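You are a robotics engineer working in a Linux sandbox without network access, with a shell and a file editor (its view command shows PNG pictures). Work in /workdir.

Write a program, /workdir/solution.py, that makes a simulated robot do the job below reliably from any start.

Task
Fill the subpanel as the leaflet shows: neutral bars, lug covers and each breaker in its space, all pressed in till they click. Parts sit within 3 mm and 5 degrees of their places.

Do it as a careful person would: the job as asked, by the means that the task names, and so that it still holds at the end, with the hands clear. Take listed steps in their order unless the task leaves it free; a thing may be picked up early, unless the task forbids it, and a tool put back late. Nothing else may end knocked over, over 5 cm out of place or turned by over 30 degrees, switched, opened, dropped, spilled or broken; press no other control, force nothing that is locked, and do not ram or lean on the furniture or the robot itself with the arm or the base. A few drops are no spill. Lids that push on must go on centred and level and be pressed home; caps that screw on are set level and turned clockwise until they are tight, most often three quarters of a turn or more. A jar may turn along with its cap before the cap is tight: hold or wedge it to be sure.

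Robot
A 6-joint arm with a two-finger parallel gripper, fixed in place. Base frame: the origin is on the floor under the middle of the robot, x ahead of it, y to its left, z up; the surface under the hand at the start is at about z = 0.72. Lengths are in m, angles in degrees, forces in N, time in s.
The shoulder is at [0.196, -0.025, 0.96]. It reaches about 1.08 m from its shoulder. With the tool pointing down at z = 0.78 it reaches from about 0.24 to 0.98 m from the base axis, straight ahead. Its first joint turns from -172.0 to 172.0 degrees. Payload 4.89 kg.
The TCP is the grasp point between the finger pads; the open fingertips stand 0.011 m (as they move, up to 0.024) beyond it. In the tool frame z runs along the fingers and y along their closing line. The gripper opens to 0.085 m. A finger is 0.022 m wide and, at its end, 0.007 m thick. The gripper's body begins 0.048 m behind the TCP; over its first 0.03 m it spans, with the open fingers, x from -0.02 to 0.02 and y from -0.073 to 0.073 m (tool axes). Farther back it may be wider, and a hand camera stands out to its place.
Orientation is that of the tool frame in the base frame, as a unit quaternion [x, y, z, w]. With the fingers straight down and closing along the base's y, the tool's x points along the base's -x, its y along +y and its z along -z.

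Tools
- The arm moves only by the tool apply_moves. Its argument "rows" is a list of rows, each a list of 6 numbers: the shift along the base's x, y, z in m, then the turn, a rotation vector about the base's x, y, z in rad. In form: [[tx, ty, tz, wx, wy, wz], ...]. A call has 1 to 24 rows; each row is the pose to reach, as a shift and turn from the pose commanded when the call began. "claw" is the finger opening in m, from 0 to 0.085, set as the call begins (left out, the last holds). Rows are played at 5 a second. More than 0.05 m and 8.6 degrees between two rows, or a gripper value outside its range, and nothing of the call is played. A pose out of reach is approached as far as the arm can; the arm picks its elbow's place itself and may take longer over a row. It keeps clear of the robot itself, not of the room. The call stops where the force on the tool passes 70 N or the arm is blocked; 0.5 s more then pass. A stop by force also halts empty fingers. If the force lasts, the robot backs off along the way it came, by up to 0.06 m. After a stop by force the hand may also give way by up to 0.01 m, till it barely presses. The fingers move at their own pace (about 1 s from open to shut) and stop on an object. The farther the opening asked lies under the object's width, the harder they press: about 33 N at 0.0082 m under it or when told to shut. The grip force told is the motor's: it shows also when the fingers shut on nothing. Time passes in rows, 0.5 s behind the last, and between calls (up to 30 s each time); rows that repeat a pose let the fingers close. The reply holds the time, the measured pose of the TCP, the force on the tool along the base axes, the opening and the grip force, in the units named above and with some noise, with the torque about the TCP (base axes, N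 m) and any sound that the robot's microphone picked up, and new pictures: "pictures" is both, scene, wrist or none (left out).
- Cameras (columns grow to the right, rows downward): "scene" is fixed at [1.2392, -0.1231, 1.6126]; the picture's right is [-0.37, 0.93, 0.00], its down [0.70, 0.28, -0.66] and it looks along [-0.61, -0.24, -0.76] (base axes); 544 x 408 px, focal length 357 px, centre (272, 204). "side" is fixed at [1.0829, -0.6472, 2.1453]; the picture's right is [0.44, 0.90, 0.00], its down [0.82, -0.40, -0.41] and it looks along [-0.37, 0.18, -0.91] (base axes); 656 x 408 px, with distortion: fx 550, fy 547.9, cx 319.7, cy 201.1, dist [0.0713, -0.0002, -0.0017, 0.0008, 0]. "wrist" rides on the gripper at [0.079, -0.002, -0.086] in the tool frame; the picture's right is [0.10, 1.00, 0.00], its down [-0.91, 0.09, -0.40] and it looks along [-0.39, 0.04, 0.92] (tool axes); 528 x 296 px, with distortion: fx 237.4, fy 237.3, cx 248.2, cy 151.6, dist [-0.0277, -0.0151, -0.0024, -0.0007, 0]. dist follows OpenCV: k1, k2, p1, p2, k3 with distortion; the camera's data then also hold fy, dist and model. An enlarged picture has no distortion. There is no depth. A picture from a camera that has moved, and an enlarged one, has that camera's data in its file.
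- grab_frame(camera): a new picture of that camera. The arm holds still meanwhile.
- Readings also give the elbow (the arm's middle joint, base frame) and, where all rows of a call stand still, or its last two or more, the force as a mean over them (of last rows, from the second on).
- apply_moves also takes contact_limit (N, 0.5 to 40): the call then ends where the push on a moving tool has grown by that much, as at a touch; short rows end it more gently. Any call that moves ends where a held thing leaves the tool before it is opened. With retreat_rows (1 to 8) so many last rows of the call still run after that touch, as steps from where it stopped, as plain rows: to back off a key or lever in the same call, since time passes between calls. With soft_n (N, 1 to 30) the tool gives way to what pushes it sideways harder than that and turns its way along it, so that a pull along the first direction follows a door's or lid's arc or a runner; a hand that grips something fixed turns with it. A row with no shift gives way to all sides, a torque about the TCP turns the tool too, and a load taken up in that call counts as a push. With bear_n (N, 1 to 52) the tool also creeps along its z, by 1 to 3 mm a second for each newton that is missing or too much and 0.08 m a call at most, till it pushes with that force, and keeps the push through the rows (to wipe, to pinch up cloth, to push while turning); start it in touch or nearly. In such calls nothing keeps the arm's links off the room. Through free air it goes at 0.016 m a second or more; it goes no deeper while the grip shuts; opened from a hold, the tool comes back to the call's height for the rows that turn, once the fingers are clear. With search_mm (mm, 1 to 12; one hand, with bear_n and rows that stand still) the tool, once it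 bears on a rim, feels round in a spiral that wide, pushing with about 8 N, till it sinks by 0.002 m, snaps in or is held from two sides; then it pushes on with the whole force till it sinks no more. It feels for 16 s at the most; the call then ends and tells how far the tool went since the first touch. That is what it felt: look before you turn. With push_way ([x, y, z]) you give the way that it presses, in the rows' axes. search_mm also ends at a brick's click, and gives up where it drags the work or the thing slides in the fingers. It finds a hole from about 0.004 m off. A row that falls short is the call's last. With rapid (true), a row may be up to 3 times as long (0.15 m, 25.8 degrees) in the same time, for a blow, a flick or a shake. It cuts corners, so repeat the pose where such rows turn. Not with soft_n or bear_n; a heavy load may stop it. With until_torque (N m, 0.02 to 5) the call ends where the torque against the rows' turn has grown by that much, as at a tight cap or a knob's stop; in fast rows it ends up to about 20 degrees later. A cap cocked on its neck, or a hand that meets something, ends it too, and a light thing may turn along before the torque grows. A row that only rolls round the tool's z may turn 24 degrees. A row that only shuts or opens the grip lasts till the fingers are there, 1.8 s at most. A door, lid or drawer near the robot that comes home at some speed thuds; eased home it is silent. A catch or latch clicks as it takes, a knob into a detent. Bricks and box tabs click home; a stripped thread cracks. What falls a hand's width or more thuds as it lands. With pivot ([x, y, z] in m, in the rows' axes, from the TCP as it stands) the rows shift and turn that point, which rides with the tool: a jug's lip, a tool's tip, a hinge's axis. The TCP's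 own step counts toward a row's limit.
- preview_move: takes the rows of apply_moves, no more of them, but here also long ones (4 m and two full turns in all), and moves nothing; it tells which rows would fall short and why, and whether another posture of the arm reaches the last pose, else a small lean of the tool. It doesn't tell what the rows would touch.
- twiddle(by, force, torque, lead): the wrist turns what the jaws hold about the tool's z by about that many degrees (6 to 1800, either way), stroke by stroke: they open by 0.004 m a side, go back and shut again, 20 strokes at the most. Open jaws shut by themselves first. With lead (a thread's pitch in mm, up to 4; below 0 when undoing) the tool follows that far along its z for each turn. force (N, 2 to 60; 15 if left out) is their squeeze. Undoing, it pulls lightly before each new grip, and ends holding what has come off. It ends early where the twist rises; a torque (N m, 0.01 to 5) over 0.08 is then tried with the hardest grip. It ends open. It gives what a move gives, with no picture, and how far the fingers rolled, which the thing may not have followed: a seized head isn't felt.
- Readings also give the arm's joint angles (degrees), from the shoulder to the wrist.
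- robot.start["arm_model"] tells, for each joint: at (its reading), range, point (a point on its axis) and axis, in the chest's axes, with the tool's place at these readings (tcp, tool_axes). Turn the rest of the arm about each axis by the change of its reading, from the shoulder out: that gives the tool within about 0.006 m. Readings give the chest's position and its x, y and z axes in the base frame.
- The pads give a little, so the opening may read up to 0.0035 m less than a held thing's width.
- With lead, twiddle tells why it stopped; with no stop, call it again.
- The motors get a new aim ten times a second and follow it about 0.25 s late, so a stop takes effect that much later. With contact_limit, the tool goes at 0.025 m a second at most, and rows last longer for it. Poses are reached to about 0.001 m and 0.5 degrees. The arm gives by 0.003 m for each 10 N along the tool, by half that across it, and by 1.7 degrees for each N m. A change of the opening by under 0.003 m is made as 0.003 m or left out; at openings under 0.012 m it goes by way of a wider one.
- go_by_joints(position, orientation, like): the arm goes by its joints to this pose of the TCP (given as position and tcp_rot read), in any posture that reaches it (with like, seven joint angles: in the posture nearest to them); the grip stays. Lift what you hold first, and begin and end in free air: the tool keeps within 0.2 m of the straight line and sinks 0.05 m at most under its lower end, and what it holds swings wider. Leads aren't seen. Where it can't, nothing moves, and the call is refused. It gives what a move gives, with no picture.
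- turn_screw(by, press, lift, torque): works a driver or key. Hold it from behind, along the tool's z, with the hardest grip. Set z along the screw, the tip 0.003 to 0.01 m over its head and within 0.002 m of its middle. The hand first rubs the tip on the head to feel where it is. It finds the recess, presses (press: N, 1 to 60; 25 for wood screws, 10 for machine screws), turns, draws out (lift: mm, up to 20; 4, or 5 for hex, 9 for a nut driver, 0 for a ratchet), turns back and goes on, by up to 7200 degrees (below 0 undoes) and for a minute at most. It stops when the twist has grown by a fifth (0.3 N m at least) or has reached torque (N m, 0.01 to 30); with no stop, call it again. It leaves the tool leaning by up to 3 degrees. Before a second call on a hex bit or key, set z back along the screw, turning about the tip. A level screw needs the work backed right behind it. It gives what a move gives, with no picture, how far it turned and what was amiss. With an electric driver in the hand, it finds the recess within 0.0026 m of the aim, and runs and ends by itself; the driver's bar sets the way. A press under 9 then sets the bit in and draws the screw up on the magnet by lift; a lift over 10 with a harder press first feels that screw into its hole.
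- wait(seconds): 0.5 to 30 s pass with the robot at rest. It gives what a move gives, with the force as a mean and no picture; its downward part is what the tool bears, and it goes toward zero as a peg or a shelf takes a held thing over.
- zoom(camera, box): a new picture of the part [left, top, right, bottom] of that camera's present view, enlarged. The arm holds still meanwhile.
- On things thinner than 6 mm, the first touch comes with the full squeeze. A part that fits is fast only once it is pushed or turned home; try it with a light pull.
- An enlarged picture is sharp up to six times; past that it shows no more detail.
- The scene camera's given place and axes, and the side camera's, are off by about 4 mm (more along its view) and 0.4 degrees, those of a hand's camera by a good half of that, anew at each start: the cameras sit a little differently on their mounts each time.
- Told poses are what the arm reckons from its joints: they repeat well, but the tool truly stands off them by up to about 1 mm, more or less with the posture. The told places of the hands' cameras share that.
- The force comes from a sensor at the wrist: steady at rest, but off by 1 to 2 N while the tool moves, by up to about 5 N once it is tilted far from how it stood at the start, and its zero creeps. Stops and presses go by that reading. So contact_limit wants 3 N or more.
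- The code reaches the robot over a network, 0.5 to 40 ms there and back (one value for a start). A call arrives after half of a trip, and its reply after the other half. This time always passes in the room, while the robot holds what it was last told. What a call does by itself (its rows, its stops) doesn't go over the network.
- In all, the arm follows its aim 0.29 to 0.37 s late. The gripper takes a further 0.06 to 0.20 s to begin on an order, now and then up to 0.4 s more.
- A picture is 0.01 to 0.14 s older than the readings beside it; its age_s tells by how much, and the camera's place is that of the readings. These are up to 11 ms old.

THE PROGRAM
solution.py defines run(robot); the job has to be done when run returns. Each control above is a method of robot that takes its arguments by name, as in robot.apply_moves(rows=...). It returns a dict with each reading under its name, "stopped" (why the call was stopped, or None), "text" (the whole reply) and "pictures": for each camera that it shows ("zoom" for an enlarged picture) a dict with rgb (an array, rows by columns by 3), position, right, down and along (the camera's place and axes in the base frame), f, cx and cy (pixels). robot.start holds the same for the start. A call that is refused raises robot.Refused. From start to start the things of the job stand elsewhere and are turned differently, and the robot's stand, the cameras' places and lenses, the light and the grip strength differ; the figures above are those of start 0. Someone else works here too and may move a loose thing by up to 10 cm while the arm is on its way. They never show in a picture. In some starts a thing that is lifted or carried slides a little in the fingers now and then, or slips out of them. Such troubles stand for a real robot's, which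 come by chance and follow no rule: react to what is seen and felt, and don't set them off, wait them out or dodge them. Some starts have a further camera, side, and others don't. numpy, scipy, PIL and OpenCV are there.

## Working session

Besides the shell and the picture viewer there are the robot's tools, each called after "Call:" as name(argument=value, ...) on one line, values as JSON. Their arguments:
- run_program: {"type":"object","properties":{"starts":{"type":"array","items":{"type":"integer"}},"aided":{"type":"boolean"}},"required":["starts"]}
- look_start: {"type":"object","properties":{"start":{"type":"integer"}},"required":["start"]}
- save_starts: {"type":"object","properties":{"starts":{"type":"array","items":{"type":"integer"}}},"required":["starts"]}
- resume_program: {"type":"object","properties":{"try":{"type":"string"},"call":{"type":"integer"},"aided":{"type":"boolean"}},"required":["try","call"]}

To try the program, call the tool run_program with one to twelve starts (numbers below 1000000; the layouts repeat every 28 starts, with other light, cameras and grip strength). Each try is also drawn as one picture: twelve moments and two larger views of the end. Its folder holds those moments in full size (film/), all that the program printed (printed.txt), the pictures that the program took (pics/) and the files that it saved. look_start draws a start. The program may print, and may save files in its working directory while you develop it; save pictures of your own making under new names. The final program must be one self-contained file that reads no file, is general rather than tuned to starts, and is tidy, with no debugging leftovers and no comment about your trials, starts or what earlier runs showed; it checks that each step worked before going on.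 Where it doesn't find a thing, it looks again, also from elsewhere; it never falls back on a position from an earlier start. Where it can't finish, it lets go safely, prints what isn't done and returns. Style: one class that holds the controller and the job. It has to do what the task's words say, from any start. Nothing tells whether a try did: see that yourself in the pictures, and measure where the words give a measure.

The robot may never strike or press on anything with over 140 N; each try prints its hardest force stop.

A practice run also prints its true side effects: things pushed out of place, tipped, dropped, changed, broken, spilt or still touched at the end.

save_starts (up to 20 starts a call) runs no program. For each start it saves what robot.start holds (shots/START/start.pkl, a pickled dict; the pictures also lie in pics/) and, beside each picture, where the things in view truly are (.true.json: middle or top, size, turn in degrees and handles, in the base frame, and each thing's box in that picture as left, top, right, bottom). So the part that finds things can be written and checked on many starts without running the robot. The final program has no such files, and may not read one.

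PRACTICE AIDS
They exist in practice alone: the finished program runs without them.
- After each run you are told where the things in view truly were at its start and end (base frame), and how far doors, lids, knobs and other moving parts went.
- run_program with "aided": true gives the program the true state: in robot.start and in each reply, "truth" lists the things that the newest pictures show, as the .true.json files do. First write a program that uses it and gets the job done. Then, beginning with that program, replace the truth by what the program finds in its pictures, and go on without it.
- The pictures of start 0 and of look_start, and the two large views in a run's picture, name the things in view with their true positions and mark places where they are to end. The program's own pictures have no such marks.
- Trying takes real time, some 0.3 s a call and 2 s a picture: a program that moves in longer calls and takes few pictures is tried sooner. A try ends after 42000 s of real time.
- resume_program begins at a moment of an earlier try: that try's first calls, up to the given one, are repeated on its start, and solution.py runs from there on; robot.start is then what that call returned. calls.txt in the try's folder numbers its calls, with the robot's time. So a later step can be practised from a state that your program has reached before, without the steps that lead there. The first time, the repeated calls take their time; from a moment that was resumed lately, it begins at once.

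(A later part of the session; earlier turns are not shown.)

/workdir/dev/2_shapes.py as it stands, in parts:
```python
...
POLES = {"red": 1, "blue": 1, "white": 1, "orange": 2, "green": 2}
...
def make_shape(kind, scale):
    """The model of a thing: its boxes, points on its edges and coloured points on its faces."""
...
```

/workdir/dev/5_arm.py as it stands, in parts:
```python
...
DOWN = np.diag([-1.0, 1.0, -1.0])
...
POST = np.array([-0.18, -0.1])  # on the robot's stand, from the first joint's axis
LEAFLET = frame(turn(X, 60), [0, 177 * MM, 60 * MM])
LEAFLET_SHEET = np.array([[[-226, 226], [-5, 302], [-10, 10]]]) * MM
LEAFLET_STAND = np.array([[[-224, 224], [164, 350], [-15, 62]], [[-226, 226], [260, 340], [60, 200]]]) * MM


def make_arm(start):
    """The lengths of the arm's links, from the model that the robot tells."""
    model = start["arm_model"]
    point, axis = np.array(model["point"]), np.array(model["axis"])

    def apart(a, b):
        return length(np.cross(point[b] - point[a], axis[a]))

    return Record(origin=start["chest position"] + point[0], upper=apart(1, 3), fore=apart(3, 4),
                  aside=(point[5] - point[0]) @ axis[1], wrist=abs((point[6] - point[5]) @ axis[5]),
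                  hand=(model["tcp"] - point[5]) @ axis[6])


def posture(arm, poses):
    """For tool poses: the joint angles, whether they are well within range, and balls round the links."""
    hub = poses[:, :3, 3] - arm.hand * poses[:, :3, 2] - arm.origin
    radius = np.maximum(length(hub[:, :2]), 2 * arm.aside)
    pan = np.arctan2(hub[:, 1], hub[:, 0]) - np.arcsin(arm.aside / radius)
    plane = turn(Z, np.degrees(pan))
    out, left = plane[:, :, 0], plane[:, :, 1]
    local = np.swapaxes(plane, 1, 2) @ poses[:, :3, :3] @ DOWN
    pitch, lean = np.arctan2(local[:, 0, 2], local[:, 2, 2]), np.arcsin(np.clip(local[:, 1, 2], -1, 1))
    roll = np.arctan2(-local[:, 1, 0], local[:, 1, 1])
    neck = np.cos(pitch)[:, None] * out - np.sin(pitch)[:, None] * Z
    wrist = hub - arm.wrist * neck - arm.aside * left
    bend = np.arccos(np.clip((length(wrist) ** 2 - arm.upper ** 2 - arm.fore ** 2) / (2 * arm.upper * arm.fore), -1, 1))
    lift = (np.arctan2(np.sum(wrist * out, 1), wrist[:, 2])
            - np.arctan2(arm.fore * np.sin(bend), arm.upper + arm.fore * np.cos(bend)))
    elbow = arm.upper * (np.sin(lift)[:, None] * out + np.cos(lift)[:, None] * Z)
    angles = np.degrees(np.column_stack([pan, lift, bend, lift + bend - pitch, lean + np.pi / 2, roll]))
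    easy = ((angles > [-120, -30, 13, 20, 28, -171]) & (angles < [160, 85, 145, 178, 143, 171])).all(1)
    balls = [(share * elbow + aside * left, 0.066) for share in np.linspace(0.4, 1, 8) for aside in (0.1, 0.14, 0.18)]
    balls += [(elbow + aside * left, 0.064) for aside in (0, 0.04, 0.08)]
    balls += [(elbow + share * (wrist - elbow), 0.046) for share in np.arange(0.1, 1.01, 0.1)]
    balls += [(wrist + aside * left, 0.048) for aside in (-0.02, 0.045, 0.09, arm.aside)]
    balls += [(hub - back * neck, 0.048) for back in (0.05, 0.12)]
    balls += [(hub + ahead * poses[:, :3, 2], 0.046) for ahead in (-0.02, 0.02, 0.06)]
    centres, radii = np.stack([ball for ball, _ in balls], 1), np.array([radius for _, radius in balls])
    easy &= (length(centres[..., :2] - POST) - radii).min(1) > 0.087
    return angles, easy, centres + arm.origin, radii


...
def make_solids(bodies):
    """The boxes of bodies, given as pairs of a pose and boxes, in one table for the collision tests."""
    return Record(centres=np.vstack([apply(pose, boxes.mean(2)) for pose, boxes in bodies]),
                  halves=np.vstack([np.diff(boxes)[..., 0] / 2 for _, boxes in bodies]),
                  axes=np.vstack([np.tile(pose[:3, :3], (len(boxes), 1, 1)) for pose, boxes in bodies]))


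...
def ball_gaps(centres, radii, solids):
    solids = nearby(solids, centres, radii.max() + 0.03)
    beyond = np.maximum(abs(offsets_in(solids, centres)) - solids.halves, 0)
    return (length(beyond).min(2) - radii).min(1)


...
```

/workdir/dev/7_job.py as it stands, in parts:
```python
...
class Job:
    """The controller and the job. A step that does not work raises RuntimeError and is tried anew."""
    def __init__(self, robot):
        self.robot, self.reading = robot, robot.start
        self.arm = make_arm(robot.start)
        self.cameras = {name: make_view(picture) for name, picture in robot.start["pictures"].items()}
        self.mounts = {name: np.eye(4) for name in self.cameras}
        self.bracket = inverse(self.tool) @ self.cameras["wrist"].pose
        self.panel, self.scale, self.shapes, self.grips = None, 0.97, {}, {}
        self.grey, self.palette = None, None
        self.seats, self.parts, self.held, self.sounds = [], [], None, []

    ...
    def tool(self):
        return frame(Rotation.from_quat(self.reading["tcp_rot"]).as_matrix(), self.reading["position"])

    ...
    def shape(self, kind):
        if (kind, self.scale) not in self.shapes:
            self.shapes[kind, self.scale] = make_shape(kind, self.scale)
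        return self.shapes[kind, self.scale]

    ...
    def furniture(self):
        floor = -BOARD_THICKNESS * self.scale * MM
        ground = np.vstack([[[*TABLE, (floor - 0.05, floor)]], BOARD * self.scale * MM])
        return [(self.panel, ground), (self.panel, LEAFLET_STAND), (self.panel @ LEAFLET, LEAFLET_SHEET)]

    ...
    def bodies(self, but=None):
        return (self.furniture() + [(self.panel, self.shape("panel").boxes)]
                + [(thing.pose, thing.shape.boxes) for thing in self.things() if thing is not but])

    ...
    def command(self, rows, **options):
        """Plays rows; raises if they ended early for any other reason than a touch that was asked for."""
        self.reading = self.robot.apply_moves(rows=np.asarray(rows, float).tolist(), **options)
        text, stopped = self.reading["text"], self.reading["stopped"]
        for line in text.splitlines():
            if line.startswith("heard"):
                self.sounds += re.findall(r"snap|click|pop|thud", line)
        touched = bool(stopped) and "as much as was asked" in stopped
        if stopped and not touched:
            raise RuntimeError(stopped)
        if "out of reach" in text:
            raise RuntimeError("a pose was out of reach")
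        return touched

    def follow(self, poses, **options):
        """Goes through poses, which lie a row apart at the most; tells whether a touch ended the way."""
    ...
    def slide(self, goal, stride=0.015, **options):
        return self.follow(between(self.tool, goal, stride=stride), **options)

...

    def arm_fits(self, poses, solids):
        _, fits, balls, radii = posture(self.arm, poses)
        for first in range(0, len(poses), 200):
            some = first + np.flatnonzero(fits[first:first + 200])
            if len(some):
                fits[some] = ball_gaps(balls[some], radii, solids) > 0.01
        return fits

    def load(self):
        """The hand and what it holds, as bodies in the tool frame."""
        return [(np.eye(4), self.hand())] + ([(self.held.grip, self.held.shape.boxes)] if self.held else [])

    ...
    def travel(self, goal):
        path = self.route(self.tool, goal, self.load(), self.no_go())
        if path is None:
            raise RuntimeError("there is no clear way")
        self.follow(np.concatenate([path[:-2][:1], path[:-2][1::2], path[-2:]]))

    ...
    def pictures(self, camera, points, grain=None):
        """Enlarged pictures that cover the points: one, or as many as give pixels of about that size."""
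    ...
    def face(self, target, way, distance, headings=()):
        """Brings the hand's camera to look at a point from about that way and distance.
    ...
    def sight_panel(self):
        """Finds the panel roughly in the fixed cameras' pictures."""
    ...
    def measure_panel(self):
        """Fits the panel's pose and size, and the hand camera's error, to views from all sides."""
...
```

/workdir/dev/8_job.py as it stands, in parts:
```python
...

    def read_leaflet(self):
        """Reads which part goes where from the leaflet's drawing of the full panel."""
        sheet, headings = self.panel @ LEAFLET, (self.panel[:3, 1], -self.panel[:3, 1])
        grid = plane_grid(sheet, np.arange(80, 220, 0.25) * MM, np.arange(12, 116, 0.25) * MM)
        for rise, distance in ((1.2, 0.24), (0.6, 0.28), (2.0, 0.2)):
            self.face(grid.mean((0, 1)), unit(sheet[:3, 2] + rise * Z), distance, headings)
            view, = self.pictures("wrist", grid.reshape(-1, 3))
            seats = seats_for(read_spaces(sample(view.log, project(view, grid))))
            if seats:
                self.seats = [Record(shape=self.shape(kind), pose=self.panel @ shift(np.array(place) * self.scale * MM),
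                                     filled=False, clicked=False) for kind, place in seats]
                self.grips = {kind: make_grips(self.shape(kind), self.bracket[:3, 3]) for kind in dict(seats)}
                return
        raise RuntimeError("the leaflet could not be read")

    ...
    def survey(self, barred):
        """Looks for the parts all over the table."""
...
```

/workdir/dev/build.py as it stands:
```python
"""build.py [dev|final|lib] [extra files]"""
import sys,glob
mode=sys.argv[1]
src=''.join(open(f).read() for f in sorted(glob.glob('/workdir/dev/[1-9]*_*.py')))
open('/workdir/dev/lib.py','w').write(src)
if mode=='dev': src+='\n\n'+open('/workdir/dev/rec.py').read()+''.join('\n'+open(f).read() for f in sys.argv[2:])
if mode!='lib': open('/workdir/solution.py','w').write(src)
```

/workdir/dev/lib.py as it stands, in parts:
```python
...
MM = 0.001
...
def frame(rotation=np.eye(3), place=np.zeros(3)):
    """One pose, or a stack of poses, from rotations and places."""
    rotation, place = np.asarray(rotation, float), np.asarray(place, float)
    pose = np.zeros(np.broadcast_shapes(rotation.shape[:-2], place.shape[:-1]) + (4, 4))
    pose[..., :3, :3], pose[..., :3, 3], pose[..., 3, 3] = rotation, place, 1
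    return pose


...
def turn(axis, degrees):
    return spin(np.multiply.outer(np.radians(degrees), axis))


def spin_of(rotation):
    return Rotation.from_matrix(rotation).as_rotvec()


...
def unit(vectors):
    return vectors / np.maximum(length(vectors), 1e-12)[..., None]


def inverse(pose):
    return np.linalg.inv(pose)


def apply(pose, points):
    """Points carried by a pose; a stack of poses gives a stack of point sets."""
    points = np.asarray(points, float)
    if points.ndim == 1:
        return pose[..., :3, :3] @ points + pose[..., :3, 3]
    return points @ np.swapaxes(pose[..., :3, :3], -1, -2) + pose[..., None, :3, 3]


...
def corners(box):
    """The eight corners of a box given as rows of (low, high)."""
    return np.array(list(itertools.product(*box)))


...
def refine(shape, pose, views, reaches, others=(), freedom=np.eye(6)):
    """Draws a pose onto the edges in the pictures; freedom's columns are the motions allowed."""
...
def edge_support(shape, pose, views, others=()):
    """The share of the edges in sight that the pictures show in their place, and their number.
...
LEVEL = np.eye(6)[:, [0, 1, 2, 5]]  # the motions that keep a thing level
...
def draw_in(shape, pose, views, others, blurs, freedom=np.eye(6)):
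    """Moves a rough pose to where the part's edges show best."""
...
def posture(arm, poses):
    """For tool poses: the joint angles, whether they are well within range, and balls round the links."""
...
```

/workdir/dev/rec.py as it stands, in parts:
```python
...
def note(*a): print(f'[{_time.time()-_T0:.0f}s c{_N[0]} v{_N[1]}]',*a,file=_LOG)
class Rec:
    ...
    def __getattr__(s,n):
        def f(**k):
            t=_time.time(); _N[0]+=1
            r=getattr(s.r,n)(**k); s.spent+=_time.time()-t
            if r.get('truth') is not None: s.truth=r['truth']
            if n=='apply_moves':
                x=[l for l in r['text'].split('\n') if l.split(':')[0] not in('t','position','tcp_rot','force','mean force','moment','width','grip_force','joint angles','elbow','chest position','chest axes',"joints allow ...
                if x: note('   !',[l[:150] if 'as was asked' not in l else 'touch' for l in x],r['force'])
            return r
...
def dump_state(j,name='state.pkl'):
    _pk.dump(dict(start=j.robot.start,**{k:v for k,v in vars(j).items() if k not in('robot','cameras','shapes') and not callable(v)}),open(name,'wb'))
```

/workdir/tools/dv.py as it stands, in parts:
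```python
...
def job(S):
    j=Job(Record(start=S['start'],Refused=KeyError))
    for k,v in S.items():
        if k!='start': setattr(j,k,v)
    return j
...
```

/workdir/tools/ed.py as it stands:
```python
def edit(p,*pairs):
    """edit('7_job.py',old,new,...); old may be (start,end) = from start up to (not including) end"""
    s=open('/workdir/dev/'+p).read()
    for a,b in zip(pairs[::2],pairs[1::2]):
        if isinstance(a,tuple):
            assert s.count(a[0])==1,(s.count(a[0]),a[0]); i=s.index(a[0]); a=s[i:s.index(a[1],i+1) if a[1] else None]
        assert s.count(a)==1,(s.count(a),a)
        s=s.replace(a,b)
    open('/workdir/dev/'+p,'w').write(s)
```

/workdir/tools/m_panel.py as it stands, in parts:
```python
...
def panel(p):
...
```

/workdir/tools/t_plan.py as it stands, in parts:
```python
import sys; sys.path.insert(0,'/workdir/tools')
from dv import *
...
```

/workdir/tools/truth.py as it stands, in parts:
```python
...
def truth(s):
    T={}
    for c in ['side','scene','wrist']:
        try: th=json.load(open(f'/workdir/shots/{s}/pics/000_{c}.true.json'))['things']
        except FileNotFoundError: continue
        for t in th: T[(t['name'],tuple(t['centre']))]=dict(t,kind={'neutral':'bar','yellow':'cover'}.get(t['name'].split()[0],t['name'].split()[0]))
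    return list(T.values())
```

```bash
cd /workdir
cat > /tmp/e.py <<'E'
import sys; sys.path.insert(0,'/workdir/tools')
from ed import edit
edit('5_arm.py',
("LEAFLET = frame","\n\ndef make_arm"),'''LEAFLET = frame(turn(X, 60), [0, 175.5 * MM, 65 * MM])  # roughly, in the panel's frame
LEAFLET_STAND = np.array([[[-216, 216], [166, 350], [-15, 66]], [[-213, 213], [260, 340], [60, 200]]]) * MM
''',
("    balls = [(share * elbow","    balls += [(elbow + share"),'''    balls = [(share * elbow + 0.138 * left, 0.043) for share in np.linspace(0.45, 0.9, 10)]
    balls += [(elbow + aside * left, 0.08) for aside in (0.1, 0.13, 0.16)]
    balls += [(elbow + aside * left, 0.066) for aside in (0, 0.04)]
''')
edit('7_job.py',"        return [(self.panel, ground), (self.panel, LEAFLET_STAND), (self.panel @ LEAFLET, LEAFLET_SHEET)]",
'''        sheet, doubt = (self.panel @ LEAFLET, 15 * MM) if self.leaflet is None else (self.leaflet, 0)
        return [(self.panel, ground), (sheet @ inverse(LEAFLET), LEAFLET_STAND), (sheet, SHEET.boxes[:1] + [-doubt, doubt])]''',
"        self.grey, self.palette = None, None","        self.leaflet, self.grey, self.palette = None, None, None",
"ball_gaps(balls[some], radii, solids) > 0.01","ball_gaps(balls[some], radii, solids) > margin",
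"def arm_fits(self, poses, solids):","def arm_fits(self, poses, solids, margin=5 * MM):")
edit('5_arm.py',"LEAFLET_STAND = ",'SHEET = make_shape("leaflet", 1)\nLEAFLET_STAND = ')
E
python3 /tmp/e.py; python3 dev/build.py lib; cat > tools/lay.py <<'E'
"""approximate layouts from truth files"""
import sys; sys.path.insert(0,'/workdir/tools')
from dv import *
C=pickle.load(open('/workdir/tools/coarse.pkl','rb'))
SL=np.array([(g*x,y) for g in(1,-1) for x,y in[(283,0),(355,0),(414.5,0),(270,-112),(330,-112),(389.5,-112)]])*MM@[1,1j]
def layout(s):
    S=pickle.load(open(f'/workdir/shots/{s}/start.pkl','rb')); j=job(dict(start=S)); T=truth(s)
    up=[t for t in T if t['kind'] in POLES and t['tilt']==0]; c=np.array([t['centre'] for t in up]); p=c[:,:2]@[1,1j]
    a=complex(*C[s][0][:2,0])*C[s][2]; b=complex(*C[s][0][:2,3])
    for lim in(.04,.02,.008,.004):
        d=abs(p[:,None]-(a*SL+b)); k=d.min(1)<lim; q=SL[d.argmin(1)][k]
        a,b=np.linalg.lstsq(np.c_[q,np.ones(len(q))],p[k],rcond=None)[0]
    j.scale=abs(a); j.panel=frame(turn(Z,np.degrees(np.angle(a))),[b.real,b.imag,np.median(c[:,2])-.0341*j.scale]); j.leaflet=j.panel@LEAFLET
    return j,T,k.sum()
E
cat > /tmp/l.py <<'E'
import sys; sys.path.insert(0,'/workdir/tools')
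from lay import *
for s in range(28):
    j,T,n=layout(s); sol=make_solids(j.bodies()); out=[]
    for t in T:
        c=np.array(t['centre']); up=t['tilt']==0 and t['kind'] in POLES
        L,A=np.meshgrid(np.arange(0,76,5),np.arange(0,360,10),indexing='ij')
        # A: direction (panel frame) to which the wrist leans
        R=j.panel[:3,:3]@turn(Z,A.ravel())@turn(Y,L.ravel())@turn(Z,-A.ravel()+90)@DOWN
        P=frame(R,c+(.014 if up else 0)*Z-.016*R[:,:,2]); ok=j.arm_fits(P,sol).reshape(L.shape)
        if not ok[0,0]:
            f=lambda a:(L[:,0][ok[:,a//10]].min() if ok[:,a//10].any() else -1)
            out.append('%s%d(%d,%d,y%d): '%(t['kind'][:2],t['tilt'],*apply(inverse(j.panel),c)[:2]*100,(t['yaw']-np.degrees(spin_of(j.panel[:3,:3])[2]))%180)+('any %d@%d +x %d +y %d -x %d dirs %d-%d;'%(L[ok].min(),np.median(A[ok&(L==L[ok].min())]),f(0),f(90),f(180),((A[ok]+60)%360).min()-60,((A[ok]+60)%360).max()-60) if ok.any() else 'NONE;'))
    print(s,n,*out)
E
python3 /tmp/l.py
```

```text
0 10 co90(42,19,y88): any 5@285 +x 10 +y -1 -x -1 dirs -60-290; wh90(-42,-10,y5): any 15@65 +x -1 +y 15 -x -1 dirs 30-120; bl0(26,-10,y0): any 5@110 +x -1 +y 5 -x 5 dirs 30-180; re0(37,-10,y0): any 15@115 +x -1 +y 15 -x -1 dirs 70-170; bl0(31,-10,y0): any 10@115 +x -1 +y 10 -x 25 dirs 50-180;
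1 8 re0(-38,-11,y0): any 5@65 +x 15 +y 5 -x -1 dirs 0-130; re0(32,-11,y1): any 5@110 +x -1 +y 5 -x 5 dirs 30-190; bl90(-44,-6,y149): any 5@60 +x 5 +y 5 -x -1 dirs -10-130; bl0(38,-11,y0): any 5@115 +x -1 +y 5 -x 15 dirs 50-180;
2 10 wh90(-45,-14,y13): NONE; re0(-32,-11,y0): any 5@75 +x 5 +y 5 -x -1 dirs -20-140; re0(26,-11,y0): any 10@175 +x 10 +y -1 -x 45 dirs -40-200; gr0(28,0,y0): any 5@75 +x 5 +y 10 -x 45 dirs -60-290;
3 9 ba90(29,14,y89): any 5@275 +x 5 +y -1 -x -1 dirs -60-290;
4 8 co90(26,18,y168): any 15@300 +x 20 +y -1 -x -1 dirs -60-290;
5 10 wh90(-41,-15,y23): NONE; bl0(25,-10,y0): any 5@65 +x 5 +y -1 -x 50 dirs -60-290;
6 9 co0(27,16,y91): any 5@305 +x 25 +y -1 -x -1 dirs -60-290; or0(27,0,y179): any 5@5 +x 5 +y -1 -x 45 dirs -60-290; wh110(-45,-9,y179): any 30@60 +x -1 +y -1 -x -1 dirs 60-70; bl0(26,-11,y179): any 15@30 +x 15 +y -1 -x 45 dirs -30-200; bl0(-32,-11,y179): any 5@65 +x 10 +y 5 -x -1 dirs -10-140;
7 10
8 9 wh99(-44,-14,y179): any 15@75 +x -1 +y 15 -x -1 dirs 30-120; wh90(8,-15,y85): any 20@330 +x 20 +y -1 -x 35 dirs -30-200;
9 7 co90(27,19,y24): any 15@300 +x 25 +y -1 -x -1 dirs -60-290; wh81(-43,-13,y0): NONE; bl90(24,-4,y95): any 10@30 +x 10 +y -1 -x 35 dirs -60-290;
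10 10 re0(19,-16,y74): any 30@40 +x -1 +y -1 -x -1 dirs 40-140; re0(-32,-11,y179): any 5@80 +x 5 +y 5 -x -1 dirs -10-150; wh0(-38,-11,y179): any 10@65 +x -1 +y 10 -x -1 dirs 10-130; wh0(32,-11,y178): any 5@115 +x -1 +y 5 -x 15 dirs 40-180;
11 12 ba90(25,12,y155): any 5@330 +x 5 +y -1 -x -1 dirs -60-290; re0(25,-10,y179): any 15@175 +x 15 +y -1 -x 40 dirs -60-220; gr0(27,0,y179): any 5@5 +x 5 +y -1 -x 40 dirs -60-290;
12 10 co90(26,20,y28): any 15@290 +x 50 +y -1 -x -1 dirs -60-290; re0(38,-11,y0): any 5@110 +x -1 +y 5 -x 10 dirs 40-180; re0(26,-11,y0): any 10@30 +x 10 +y -1 -x 50 dirs -20-190; wh90(-44,-10,y5): NONE; bl0(-32,-11,y0): any 5@65 +x 15 +y 5 -x -1 dirs 0-140;
13 8 co90(26,19,y92): any 15@300 +x 30 +y -1 -x -1 dirs -60-290; or0(26,0,y178): any 5@65 +x 5 +y 15 -x 40 dirs -60-290; wh106(-45,-12,y179): any 25@75 +x -1 +y 30 -x -1 dirs 60-90; bl0(25,-9,y0): any 10@175 +x 10 +y -1 -x 40 dirs -60-290;
14 10 co0(27,14,y38): any 5@295 +x 10 +y -1 -x -1 dirs -60-290; re0(-25,-10,y0): any 5@85 +x 5 +y 5 -x -1 dirs -10-160; bl0(-30,-10,y0): any 5@70 +x -1 +y 5 -x -1 dirs 10-140; bl0(30,-10,y0): any 5@105 +x -1 +y 5 -x -1 dirs 30-170; re0(-36,-10,y0): any 15@65 +x -1 +y 15 -x -1 dirs 20-120; wh73(43,16,y3): any 5@260 +x 5 +y -1 -x -1 dirs -60-290; bl0(25,-10,y0): any 5@30 +x -1 +y -1 -x -1 dirs 10-130;
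15 9 co0(23,13,y105): any 5@275 +x 10 +y -1 -x -1 dirs -60-290; wh90(-42,-13,y8): any 10@65 +x -1 +y 10 -x -1 dirs 10-130;
16 10 re0(36,-10,y179): any 10@115 +x -1 +y 10 -x -1 dirs 60-170; wh0(-36,-10,y179): any 5@70 +x 10 +y 5 -x -1 dirs 0-140; bl101(-44,-9,y179): any 15@70 +x -1 +y 20 -x -1 dirs 30-110; re0(30,-10,y179): any 5@110 +x -1 +y 5 -x 15 dirs 40-180;
17 9 re0(31,-10,y0): any 5@110 +x -1 +y 5 -x 10 dirs 40-190; wh90(-42,-12,y13): any 20@70 +x -1 +y 25 -x -1 dirs 40-100; wh0(37,-10,y0): any 10@110 +x -1 +y 10 -x 30 dirs 50-180;
18 12
19 12 bl0(25,-10,y179): any 5@65 +x 5 +y -1 -x 50 dirs -60-290;
20 10 wh90(-43,-9,y4): any 5@65 +x 10 +y 5 -x -1 dirs 0-130; bl0(26,-11,y179): any 5@65 +x 5 +y -1 -x 50 dirs -60-290;
21 8 co90(30,18,y100): any 10@300 +x 10 +y -1 -x -1 dirs -60-290; wh90(-40,-14,y10): any 5@70 +x 5 +y 5 -x -1 dirs -10-150;
22 12 co0(-43,-9,y50): any 5@65 +x 10 +y 5 -x -1 dirs -10-140; co90(38,19,y88): any 5@270 +x 5 +y -1 -x -1 dirs -60-290;
23 10 ba90(27,11,y97): any 10@20 +x 10 +y -1 -x -1 dirs -60-290; co0(-44,-2,y169): any 5@60 +x 15 +y 10 -x -1 dirs 0-130; co90(38,17,y43): any 5@265 +x 5 +y -1 -x -1 dirs -60-290; or0(26,0,y179): any 15@175 +x 15 +y -1 -x 30 dirs -60-290; wh0(-36,-10,y179): any 10@65 +x 20 +y 10 -x -1 dirs 0-130; bl0(31,-10,y179): any 10@20 +x 10 +y -1 -x 40 dirs -60-290; re0(33,0,y179): any 5@80 +x 5 +y 5 -x 45 dirs -60-290; bl0(25,-10,y179): any 20@350 +x 25 +y -1 -x 30 dirs -60-230;
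24 11 or0(27,0,y0): any 5@35 +x 5 +y -1 -x 40 dirs -60-290; re0(26,-11,y0): any 15@310 +x 15 +y -1 -x 45 dirs -50-210; bl0(-38,-11,y0): any 5@65 +x 15 +y 10 -x -1 dirs 0-130;
25 9 co180(27,22,y120): any 20@295 +x -1 +y -1 -x -1 dirs -60-290; re0(26,-10,y179): any 5@110 +x -1 +y 5 -x 10 dirs 30-180; wh89(-42,-13,y179): any 30@75 +x -1 +y -1 -x -1 dirs 70-80; re0(32,-10,y179): any 10@110 +x -1 +y 10 -x -1 dirs 50-170; bl0(37,-10,y179): any 15@120 +x -1 +y 20 -x -1 dirs 80-160;
26 10 bl90(-44,-12,y7): any 5@65 +x -1 +y 10 -x -1 dirs 10-130; re0(38,-11,y0): any 10@115 +x -1 +y 10 -x 20 dirs 60-180; bl0(32,-11,y0): any 5@115 +x -1 +y 5 -x 5 dirs 40-200;
27 9 co0(28,14,y82): any 5@270 +x 5 +y -1 -x -1 dirs -60-290;
```

```bash
cd /workdir && cat > /tmp/e.py <<'E'
import sys; sys.path.insert(0,'/workdir/tools')
from ed import edit
edit('8_job.py',
"    def read_leaflet(self):",'''    def measure_leaflet(self):
        """Fits the pose of the leaflet, over whose upper edge the arm has to reach."""
        sheet, views = self.panel @ LEAFLET, []
        for x in (-0.08, 0.08):
            self.face(apply(sheet, [x, 0.16, 0]), unit(sheet[:3, 2] + 0.6 * Z + 2 * x * sheet[:3, 0]), 0.33,
                      (self.panel[:3, 1], -self.panel[:3, 1]))
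            views += self.pictures("wrist", apply(sheet, corners(SHEET.bounds + [-0.02, 0.02])), MM)
        sheet = refine(SHEET, draw_in(SHEET, sheet, views, [], (8, 4, 2), LEVEL), views, (2, 1.5, 1.5), [], LEVEL)
        if edge_support(SHEET, sheet, views)[0] < 0.3:
            raise RuntimeError("the leaflet does not fit its pictures")
        self.leaflet = sheet

    def read_leaflet(self):''',
"sheet, headings = self.panel @ LEAFLET, (","sheet, headings = self.leaflet, (")
edit('7_job.py',
'''        if "out of reach" in text:
            raise RuntimeError("a pose was out of reach")
''','''        for trouble in re.findall(r".*(?:out of reach|leant on something)", text):
            raise RuntimeError(trouble)
''')
edit('rec.py',"'chest position','chest axes',","'chest position','chest axes','stops so far','hardest press of base, trunk or arm so far',",
"('robot','cameras','shapes')","('robot','cameras','grips')")
E
python3 /tmp/e.py; cat > dev/x_leaf.py <<'E'
def fk(arm,q):
    pan,lift,bend,pitch=q; P=turn(Z,pan); s=lambda a:np.array([np.sin(np.radians(a)),0,np.cos(np.radians(a))])
    R=P@turn(Y,pitch)@DOWN
    hub=arm.origin+P@(arm.upper*s(lift)+arm.fore*s(lift+bend)+arm.aside*Y+arm.wrist*s(90+pitch))
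    return frame(R,hub+arm.hand*R[:,2])
def run(robot):
    j=Job(Rec(robot)); hits=[]
    try:
        j.sight_panel(); j.tag='panel'; j.measure_panel(); j.tag='leaf'; j.measure_leaflet(); j.tag='leaflet'; j.read_leaflet()
        note((inverse(j.panel)@j.leaflet)[:3,3]*1000,''.join(s.shape.kind[0] for s in j.seats))
        j.tag='survey'; j.survey([(j.panel,j.shape('panel').bounds[None])]); note(len(j.parts),'parts')
    except Exception: note(_tb.format_exc()); print('failed')
    try:
        sol=make_solids([(j.leaflet,SHEET.boxes[:1])])
        def pose(pan,lift): return fk(j.arm,(pan,lift,32,-35))
        def gap(pan,lift): return ball_gaps(*posture(j.arm,pose(pan,lift)[None])[2:],sol)[0]
        first=True
        for pan in range(-5,-101,-7):
            L=[l for l in np.arange(40,72,.25) if gap(pan,l)<.008]
            if not L: continue
            if first: j.travel(pose(pan,L[0]-10)); first=False
            j.slide(pose(pan,min(L[0]-5,j.reading['joint angles'][1])),.02); j.slide(pose(pan,L[0]-1),.01)
            for l in L:
                try: j.follow(pose(pan,l)[None])
                except RuntimeError as e:
                    a=j.reading['joint angles']; note(pan,l,a[:2],'%.1f'%(1000*gap(*a[:2])),str(e)[:30]); hits.append((l,a,str(e))); break
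                if j.tool[2,3]<j.panel[2,3]+.11: note(pan,'low',l,'%.1f'%(1000*gap(pan,l))); hits.append((l,j.reading['joint angles'],'free')); break
            try: j.slide(pose(pan,l-9),.02)
            except RuntimeError: pass
    except Exception: note(_tb.format_exc()); print('failed')
    j.hits=hits; note('done',j.robot.spent); dump_state(j)
E
python3 - <<'E'
import numpy as np
s=lambda a:np.cos(np.radians(a))
for l in (60,65,70): print(.225+.425*s(l)+.392*s(l+32)+.1*s(55)-.242*s(35))
E
python3 dev/build.py dev dev/x_leaf.py
```

```text
0.28294224620978825
0.21596282754214816
0.14798002703001614
```

Call:
run_program(starts=[2,6,10,13,14,25], aided=true)

```text
start 2: the program ran to its end; ended at 261 s after 170 calls; force stops 0; side effects: sp leaflet is still touched; picture: runs/013_start2/film.png
truly, at the start (base frame, m): neutral bar middle [0.185, -0.674, 0.74], turned 3.0 degrees; neutral bar middle [0.619, -0.291, 0.74], turned -64.0 degrees; yellow lug cover middle [0.078, -0.764, 0.746], turned 168.0 degrees; yellow lug cover middle [0.673, -0.176, 0.746], turned 9.0 degrees; orange double breaker middle [0.236, -0.735, 0.768], turned -141.0 degrees; red breaker middle [0.731, -0.339, 0.768], turned -141.0 degrees; red breaker middle [0.18, -0.78, 0.768], turned -141.0 degrees; white breaker middle [0.191, -0.951, 0.747], turned -128.0 degrees; blue breaker middle [0.828, -0.404, 0.768], turned 39.0 degrees; blue breaker middle [0.138, -0.824, 0.768], turned -142.0 degrees; red breaker middle [0.269, -0.851, 0.768], turned -141.0 degrees; blue breaker middle [0.777, -0.301, 0.768], turned 39.0 degrees; white breaker middle [0.315, -0.814, 0.768], turned -141.0 degrees; red breaker middle [0.734, -0.478, 0.768], turned 39.0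 degrees; blue breaker middle [0.781, -0.441, 0.768], turned -141.0 degrees; green double breaker middle [0.675, -0.383, 0.768], turned -141.0 degrees
truly, at the end (base frame, m): neutral bar middle [0.185, -0.674, 0.74], turned 3.0 degrees; neutral bar middle [0.619, -0.291, 0.74], turned -64.0 degrees; yellow lug cover middle [0.078, -0.764, 0.746], turned 168.0 degrees; yellow lug cover middle [0.673, -0.176, 0.746], turned 9.0 degrees; orange double breaker middle [0.236, -0.735, 0.768], turned -141.0 degrees; red breaker middle [0.731, -0.339, 0.768], turned -141.0 degrees; red breaker middle [0.18, -0.78, 0.768], turned -141.0 degrees; white breaker middle [0.191, -0.951, 0.747], turned -129.0 degrees; blue breaker middle [0.828, -0.404, 0.768], turned 39.0 degrees; blue breaker middle [0.138, -0.824, 0.768], turned -142.0 degrees; red breaker middle [0.269, -0.851, 0.768], turned -141.0 degrees; blue breaker middle [0.777, -0.301, 0.768], turned 39.0 degrees; white breaker middle [0.315, -0.814, 0.768], turned -141.0 degrees; red breaker middle [0.734, -0.478, 0.768], turned 39.0 degrees; blue breaker middle [0.781, -0.441, 0.768], turned -141.0 degrees; green double breaker middle [0.675, -0.383, 0.768], turned -141.0 degrees
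failed
failed

start 6: the program ran to its end; ended at 294 s after 190 calls; force stops 0; side effects: sp leaflet is still touched; picture: runs/013_start6/film.png
truly, at the start (base frame, m): neutral bar middle [0.227, -0.663, 0.744], turned 6.0 degrees; neutral bar middle [0.656, -0.208, 0.744], turned -5.0 degrees; yellow lug cover middle [0.157, -0.723, 0.746], turned 69.0 degrees; yellow lug cover middle [0.591, -0.191, 0.746], turned -41.0 degrees; orange double breaker middle [0.712, -0.302, 0.769], turned 47.0 degrees; red breaker middle [0.422, -0.778, 0.769], turned -133.0 degrees; red breaker middle [0.76, -0.25, 0.769], turned -133.0 degrees; white breaker middle [0.28, -0.905, 0.743], turned -133.0 degrees; blue breaker middle [0.284, -0.764, 0.769], turned 47.0 degrees; blue breaker middle [0.184, -0.792, 0.747], turned -153.0 degrees; red breaker middle [0.824, -0.343, 0.769], turned -133.0 degrees; blue breaker middle [0.784, -0.387, 0.769], turned -133.0 degrees; white breaker middle [0.865, -0.3, 0.769], turned -133.0 degrees; red breaker middle [0.702, -0.108, 0.747], turned 170.0 degrees; blue breaker middle [0.382, -0.821, 0.769], turned 47.0 degrees; green double breaker middle [0.332, -0.712, 0.769], turned 47.0 degrees
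truly, at the end (base frame, m): neutral bar middle [0.227, -0.663, 0.744], turned 6.0 degrees; neutral bar middle [0.656, -0.208, 0.744], turned -5.0 degrees; yellow lug cover middle [0.157, -0.723, 0.746], turned 69.0 degrees; yellow lug cover middle [0.591, -0.191, 0.746], turned -41.0 degrees; orange double breaker middle [0.712, -0.302, 0.769], turned 47.0 degrees; red breaker middle [0.422, -0.778, 0.769], turned -133.0 degrees; red breaker middle [0.76, -0.25, 0.769], turned -133.0 degrees; white breaker middle [0.28, -0.905, 0.743], turned -133.0 degrees; blue breaker middle [0.284, -0.764, 0.769], turned 47.0 degrees; blue breaker middle [0.184, -0.792, 0.747], turned -155.0 degrees; red breaker middle [0.824, -0.343, 0.769], turned -133.0 degrees; blue breaker middle [0.784, -0.387, 0.769], turned -133.0 degrees; white breaker middle [0.865, -0.3, 0.769], turned -133.0 degrees; red breaker middle [0.702, -0.108, 0.747], turned 160.0 degrees; blue breaker middle [0.382, -0.821, 0.769], turned 47.0 degrees; green double breaker middle [0.332, -0.712, 0.769], turned 47.0 degrees
failed

start 10: the program ran to its end; ended at 240 s after 152 calls; force stops 0; side effects: sp leaflet is still touched; picture: runs/013_start10/film.png
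truly, at the start (base frame, m): neutral bar middle [0.345, -0.598, 0.751], turned 87.0 degrees; neutral bar middle [0.733, -0.135, 0.751], turned 176.0 degrees; yellow lug cover middle [0.286, -0.625, 0.753], turned -110.0 degrees; yellow lug cover middle [0.768, -0.019, 0.753], turned -125.0 degrees; orange double breaker middle [0.798, -0.218, 0.776], turned -130.0 degrees; red breaker middle [0.871, -0.387, 0.776], turned -55.0 degrees; red breaker middle [0.494, -0.755, 0.776], turned 50.0 degrees; white breaker middle [0.456, -0.801, 0.776], turned -130.0 degrees; blue breaker middle [0.393, -0.703, 0.776], turned 50.0 degrees; blue breaker middle [0.255, -0.696, 0.754], turned 180.0 degrees; red breaker middle [0.532, -0.71, 0.776], turned -130.0 degrees; blue breaker middle [0.875, -0.299, 0.776], turned -130.0 degrees; white breaker middle [0.913, -0.254, 0.776], turned 49.0 degrees; red breaker middle [0.844, -0.164, 0.776], turned -130.0 degrees; blue breaker middle [0.882, -0.118, 0.776], turned -130.0 degrees; green double breaker middle [0.439, -0.648, 0.776], turned -130.0 degrees
truly, at the end (base frame, m): neutral bar middle [0.345, -0.598, 0.751], turned 87.0 degrees; neutral bar middle [0.733, -0.135, 0.751], turned 176.0 degrees; yellow lug cover middle [0.286, -0.625, 0.753], turned -110.0 degrees; yellow lug cover middle [0.768, -0.019, 0.753], turned -125.0 degrees; orange double breaker middle [0.798, -0.218, 0.776], turned -130.0 degrees; red breaker middle [0.871, -0.387, 0.776], turned -55.0 degrees; red breaker middle [0.494, -0.755, 0.776], turned 50.0 degrees; white breaker middle [0.456, -0.801, 0.776], turned -130.0 degrees; blue breaker middle [0.393, -0.703, 0.776], turned 50.0 degrees; blue breaker middle [0.255, -0.696, 0.754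], turned 180.0 degrees; red breaker middle [0.532, -0.71, 0.776], turned -130.0 degrees; blue breaker middle [0.875, -0.299, 0.776], turned -130.0 degrees; white breaker middle [0.913, -0.254, 0.776], turned 49.0 degrees; red breaker middle [0.844, -0.164, 0.776], turned -130.0 degrees; blue breaker middle [0.882, -0.118, 0.776], turned -130.0 degrees; green double breaker middle [0.439, -0.648, 0.776], turned -130.0 degrees
failed

start 13: the program ran to its end; ended at 233 s after 153 calls; force stops 0; side effects: none; picture: runs/013_start13/film.png
truly, at the start (base frame, m): neutral bar middle [0.229, -0.588, 0.734], turned -55.0 degrees; neutral bar middle [0.6, -0.13, 0.734], turned -21.0 degrees; yellow lug cover middle [0.186, -0.676, 0.736], turned 55.0 degrees; yellow lug cover middle [0.519, -0.082, 0.724], turned -36.0 degrees; orange double breaker middle [0.671, -0.2, 0.758], turned -130.0 degrees; red breaker middle [0.426, -0.678, 0.758], turned -129.0 degrees; red breaker middle [0.292, -0.675, 0.758], turned -129.0 degrees; white breaker middle [0.317, -0.839, 0.731], turned -129.0 degrees; blue breaker middle [0.782, -0.231, 0.758], turned -129.0 degrees; blue breaker middle [0.134, -0.651, 0.737], turned -152.0 degrees; red breaker middle [0.713, -0.146, 0.758], turned -129.0 degrees; blue breaker middle [0.738, -0.269, 0.758], turned -128.0 degrees; white breaker middle [0.818, -0.186, 0.758], turned -129.0 degrees; red breaker middle [0.687, -0.012, 0.737], turned 49.0 degrees; blue breaker middle [0.391, -0.723, 0.758], turned -129.0 degrees; green double breaker middle [0.335, -0.621, 0.758], turned 51.0 degrees
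truly, at the end (base frame, m): neutral bar middle [0.229, -0.588, 0.734], turned -55.0 degrees; neutral bar middle [0.6, -0.13, 0.734], turned -21.0 degrees; yellow lug cover middle [0.186, -0.676, 0.736], turned 55.0 degrees; yellow lug cover middle [0.519, -0.082, 0.724], turned -36.0 degrees; orange double breaker middle [0.671, -0.2, 0.758], turned -130.0 degrees; red breaker middle [0.426, -0.678, 0.758], turned -129.0 degrees; red breaker middle [0.292, -0.675, 0.758], turned -129.0 degrees; white breaker middle [0.317, -0.839, 0.731], turned -129.0 degrees; blue breaker middle [0.782, -0.231, 0.758], turned -129.0 degrees; blue breaker middle [0.134, -0.651, 0.737], turned -153.0 degrees; red breaker middle [0.713, -0.146, 0.758], turned -129.0 degrees; blue breaker middle [0.738, -0.269, 0.758], turned -128.0 degrees; white breaker middle [0.818, -0.186, 0.758], turned -129.0 degrees; red breaker middle [0.687, -0.012, 0.737], turned 51.0 degrees; blue breaker middle [0.391, -0.723, 0.758], turned -129.0 degrees; green double breaker middle [0.335, -0.621, 0.758], turned 51.0 degrees
failed

start 14: the program ran to its end; ended at 217 s after 134 calls; force stops 0; side effects: none; picture: runs/013_start14/film.png
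truly, at the start (base frame, m): neutral bar middle [0.187, -0.657, 0.745], turned -120.0 degrees; neutral bar middle [0.678, -0.299, 0.748], turned -135.0 degrees; yellow lug cover middle [0.119, -0.717, 0.75], turned 162.0 degrees; yellow lug cover middle [0.637, -0.291, 0.75], turned 76.0 degrees; orange double breaker middle [0.304, -0.737, 0.771], turned -142.0 degrees; red breaker middle [0.377, -0.811, 0.771], turned -142.0 degrees; red breaker middle [0.68, -0.347, 0.771], turned -41.0 degrees; white breaker middle [0.207, -0.812, 0.771], turned 38.0 degrees; blue breaker middle [0.333, -0.845, 0.771], turned -142.0 degrees; blue breaker middle [0.816, -0.468, 0.771], turned -142.0 degrees; red breaker middle [0.289, -0.88, 0.771], turned 38.0 degrees; blue breaker middle [0.251, -0.778, 0.771], turned 38.0 degrees; white breaker middle [0.755, -0.176, 0.745], turned 41.0 degrees; red breaker middle [0.815, -0.337, 0.771], turned -142.0 degrees; blue breaker middle [0.773, -0.502, 0.771], turned 38.0 degrees; green double breaker middle [0.718, -0.413, 0.771], turned -142.0 degrees
truly, at the end (base frame, m): neutral bar middle [0.187, -0.657, 0.745], turned -120.0 degrees; neutral bar middle [0.678, -0.299, 0.748], turned -135.0 degrees; yellow lug cover middle [0.119, -0.717, 0.75], turned 162.0 degrees; yellow lug cover middle [0.637, -0.291, 0.75], turned 76.0 degrees; orange double breaker middle [0.304, -0.737, 0.771], turned -142.0 degrees; red breaker middle [0.377, -0.811, 0.771], turned -142.0 degrees; red breaker middle [0.68, -0.347, 0.771], turned -41.0 degrees; white breaker middle [0.207, -0.812, 0.771], turned 38.0 degrees; blue breaker middle [0.333, -0.845, 0.771], turned -142.0 degrees; blue breaker middle [0.816, -0.468, 0.771], turned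 -142.0 degrees; red breaker middle [0.289, -0.88, 0.771], turned 38.0 degrees; blue breaker middle [0.251, -0.778, 0.771], turned 38.0 degrees; white breaker middle [0.755, -0.176, 0.745], turned 41.0 degrees; red breaker middle [0.815, -0.337, 0.771], turned -142.0 degrees; blue breaker middle [0.773, -0.502, 0.771], turned 38.0 degrees; green double breaker middle [0.718, -0.413, 0.771], turned -142.0 degrees
failed

start 25: the program ran to its end; ended at 254 s after 147 calls; force stops 0; side effects: sp leaflet is still touched; picture: runs/013_start25/film.png
truly, at the start (base frame, m): neutral bar middle [0.377, -0.576, 0.743], turned -32.0 degrees; neutral bar middle [0.763, -0.137, 0.743], turned 169.0 degrees; yellow lug cover middle [0.312, -0.693, 0.746], turned -15.0 degrees; yellow lug cover middle [0.646, -0.065, 0.731], turned -9.0 degrees; orange double breaker middle [0.469, -0.635, 0.768], turned -130.0 degrees; red breaker middle [0.897, -0.292, 0.768], turned 50.0 degrees; red breaker middle [0.866, -0.158, 0.768], turned 50.0 degrees; white breaker middle [0.477, -0.835, 0.747], turned -130.0 degrees; blue breaker middle [0.456, -0.767, 0.768], turned 149.0 degrees; blue breaker middle [0.387, -0.733, 0.768], turned -130.0 degrees; red breaker middle [0.934, -0.247, 0.768], turned -130.0 degrees; blue breaker middle [0.972, -0.202, 0.768], turned -130.0 degrees; white breaker middle [0.561, -0.695, 0.768], turned 50.0 degrees; red breaker middle [0.801, -0.036, 0.747], turned -93.0 degrees; blue breaker middle [0.424, -0.689, 0.768], turned 50.0 degrees; green double breaker middle [0.821, -0.212, 0.768], turned -130.0 degrees
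truly, at the end (base frame, m): neutral bar middle [0.377, -0.576, 0.743], turned -32.0 degrees; neutral bar middle [0.763, -0.137, 0.743], turned 169.0 degrees; yellow lug cover middle [0.312, -0.693, 0.746], turned -15.0 degrees; yellow lug cover middle [0.646, -0.065, 0.731], turned -9.0 degrees; orange double breaker middle [0.469, -0.635, 0.768], turned -130.0 degrees; red breaker middle [0.897, -0.292, 0.768], turned 50.0 degrees; red breaker middle [0.866, -0.158, 0.768], turned 50.0 degrees; white breaker middle [0.477, -0.835, 0.747], turned -130.0 degrees; blue breaker middle [0.456, -0.767, 0.768], turned 149.0 degrees; blue breaker middle [0.387, -0.733, 0.768], turned -130.0 degrees; red breaker middle [0.934, -0.247, 0.768], turned -130.0 degrees; blue breaker middle [0.972, -0.202, 0.768], turned -130.0 degrees; white breaker middle [0.561, -0.695, 0.768], turned 50.0 degrees; red breaker middle [0.801, -0.036, 0.747], turned -91.0 degrees; blue breaker middle [0.424, -0.689, 0.768], turned 50.0 degrees; green double breaker middle [0.821, -0.212, 0.768], turned -130.0 degrees
failed
```

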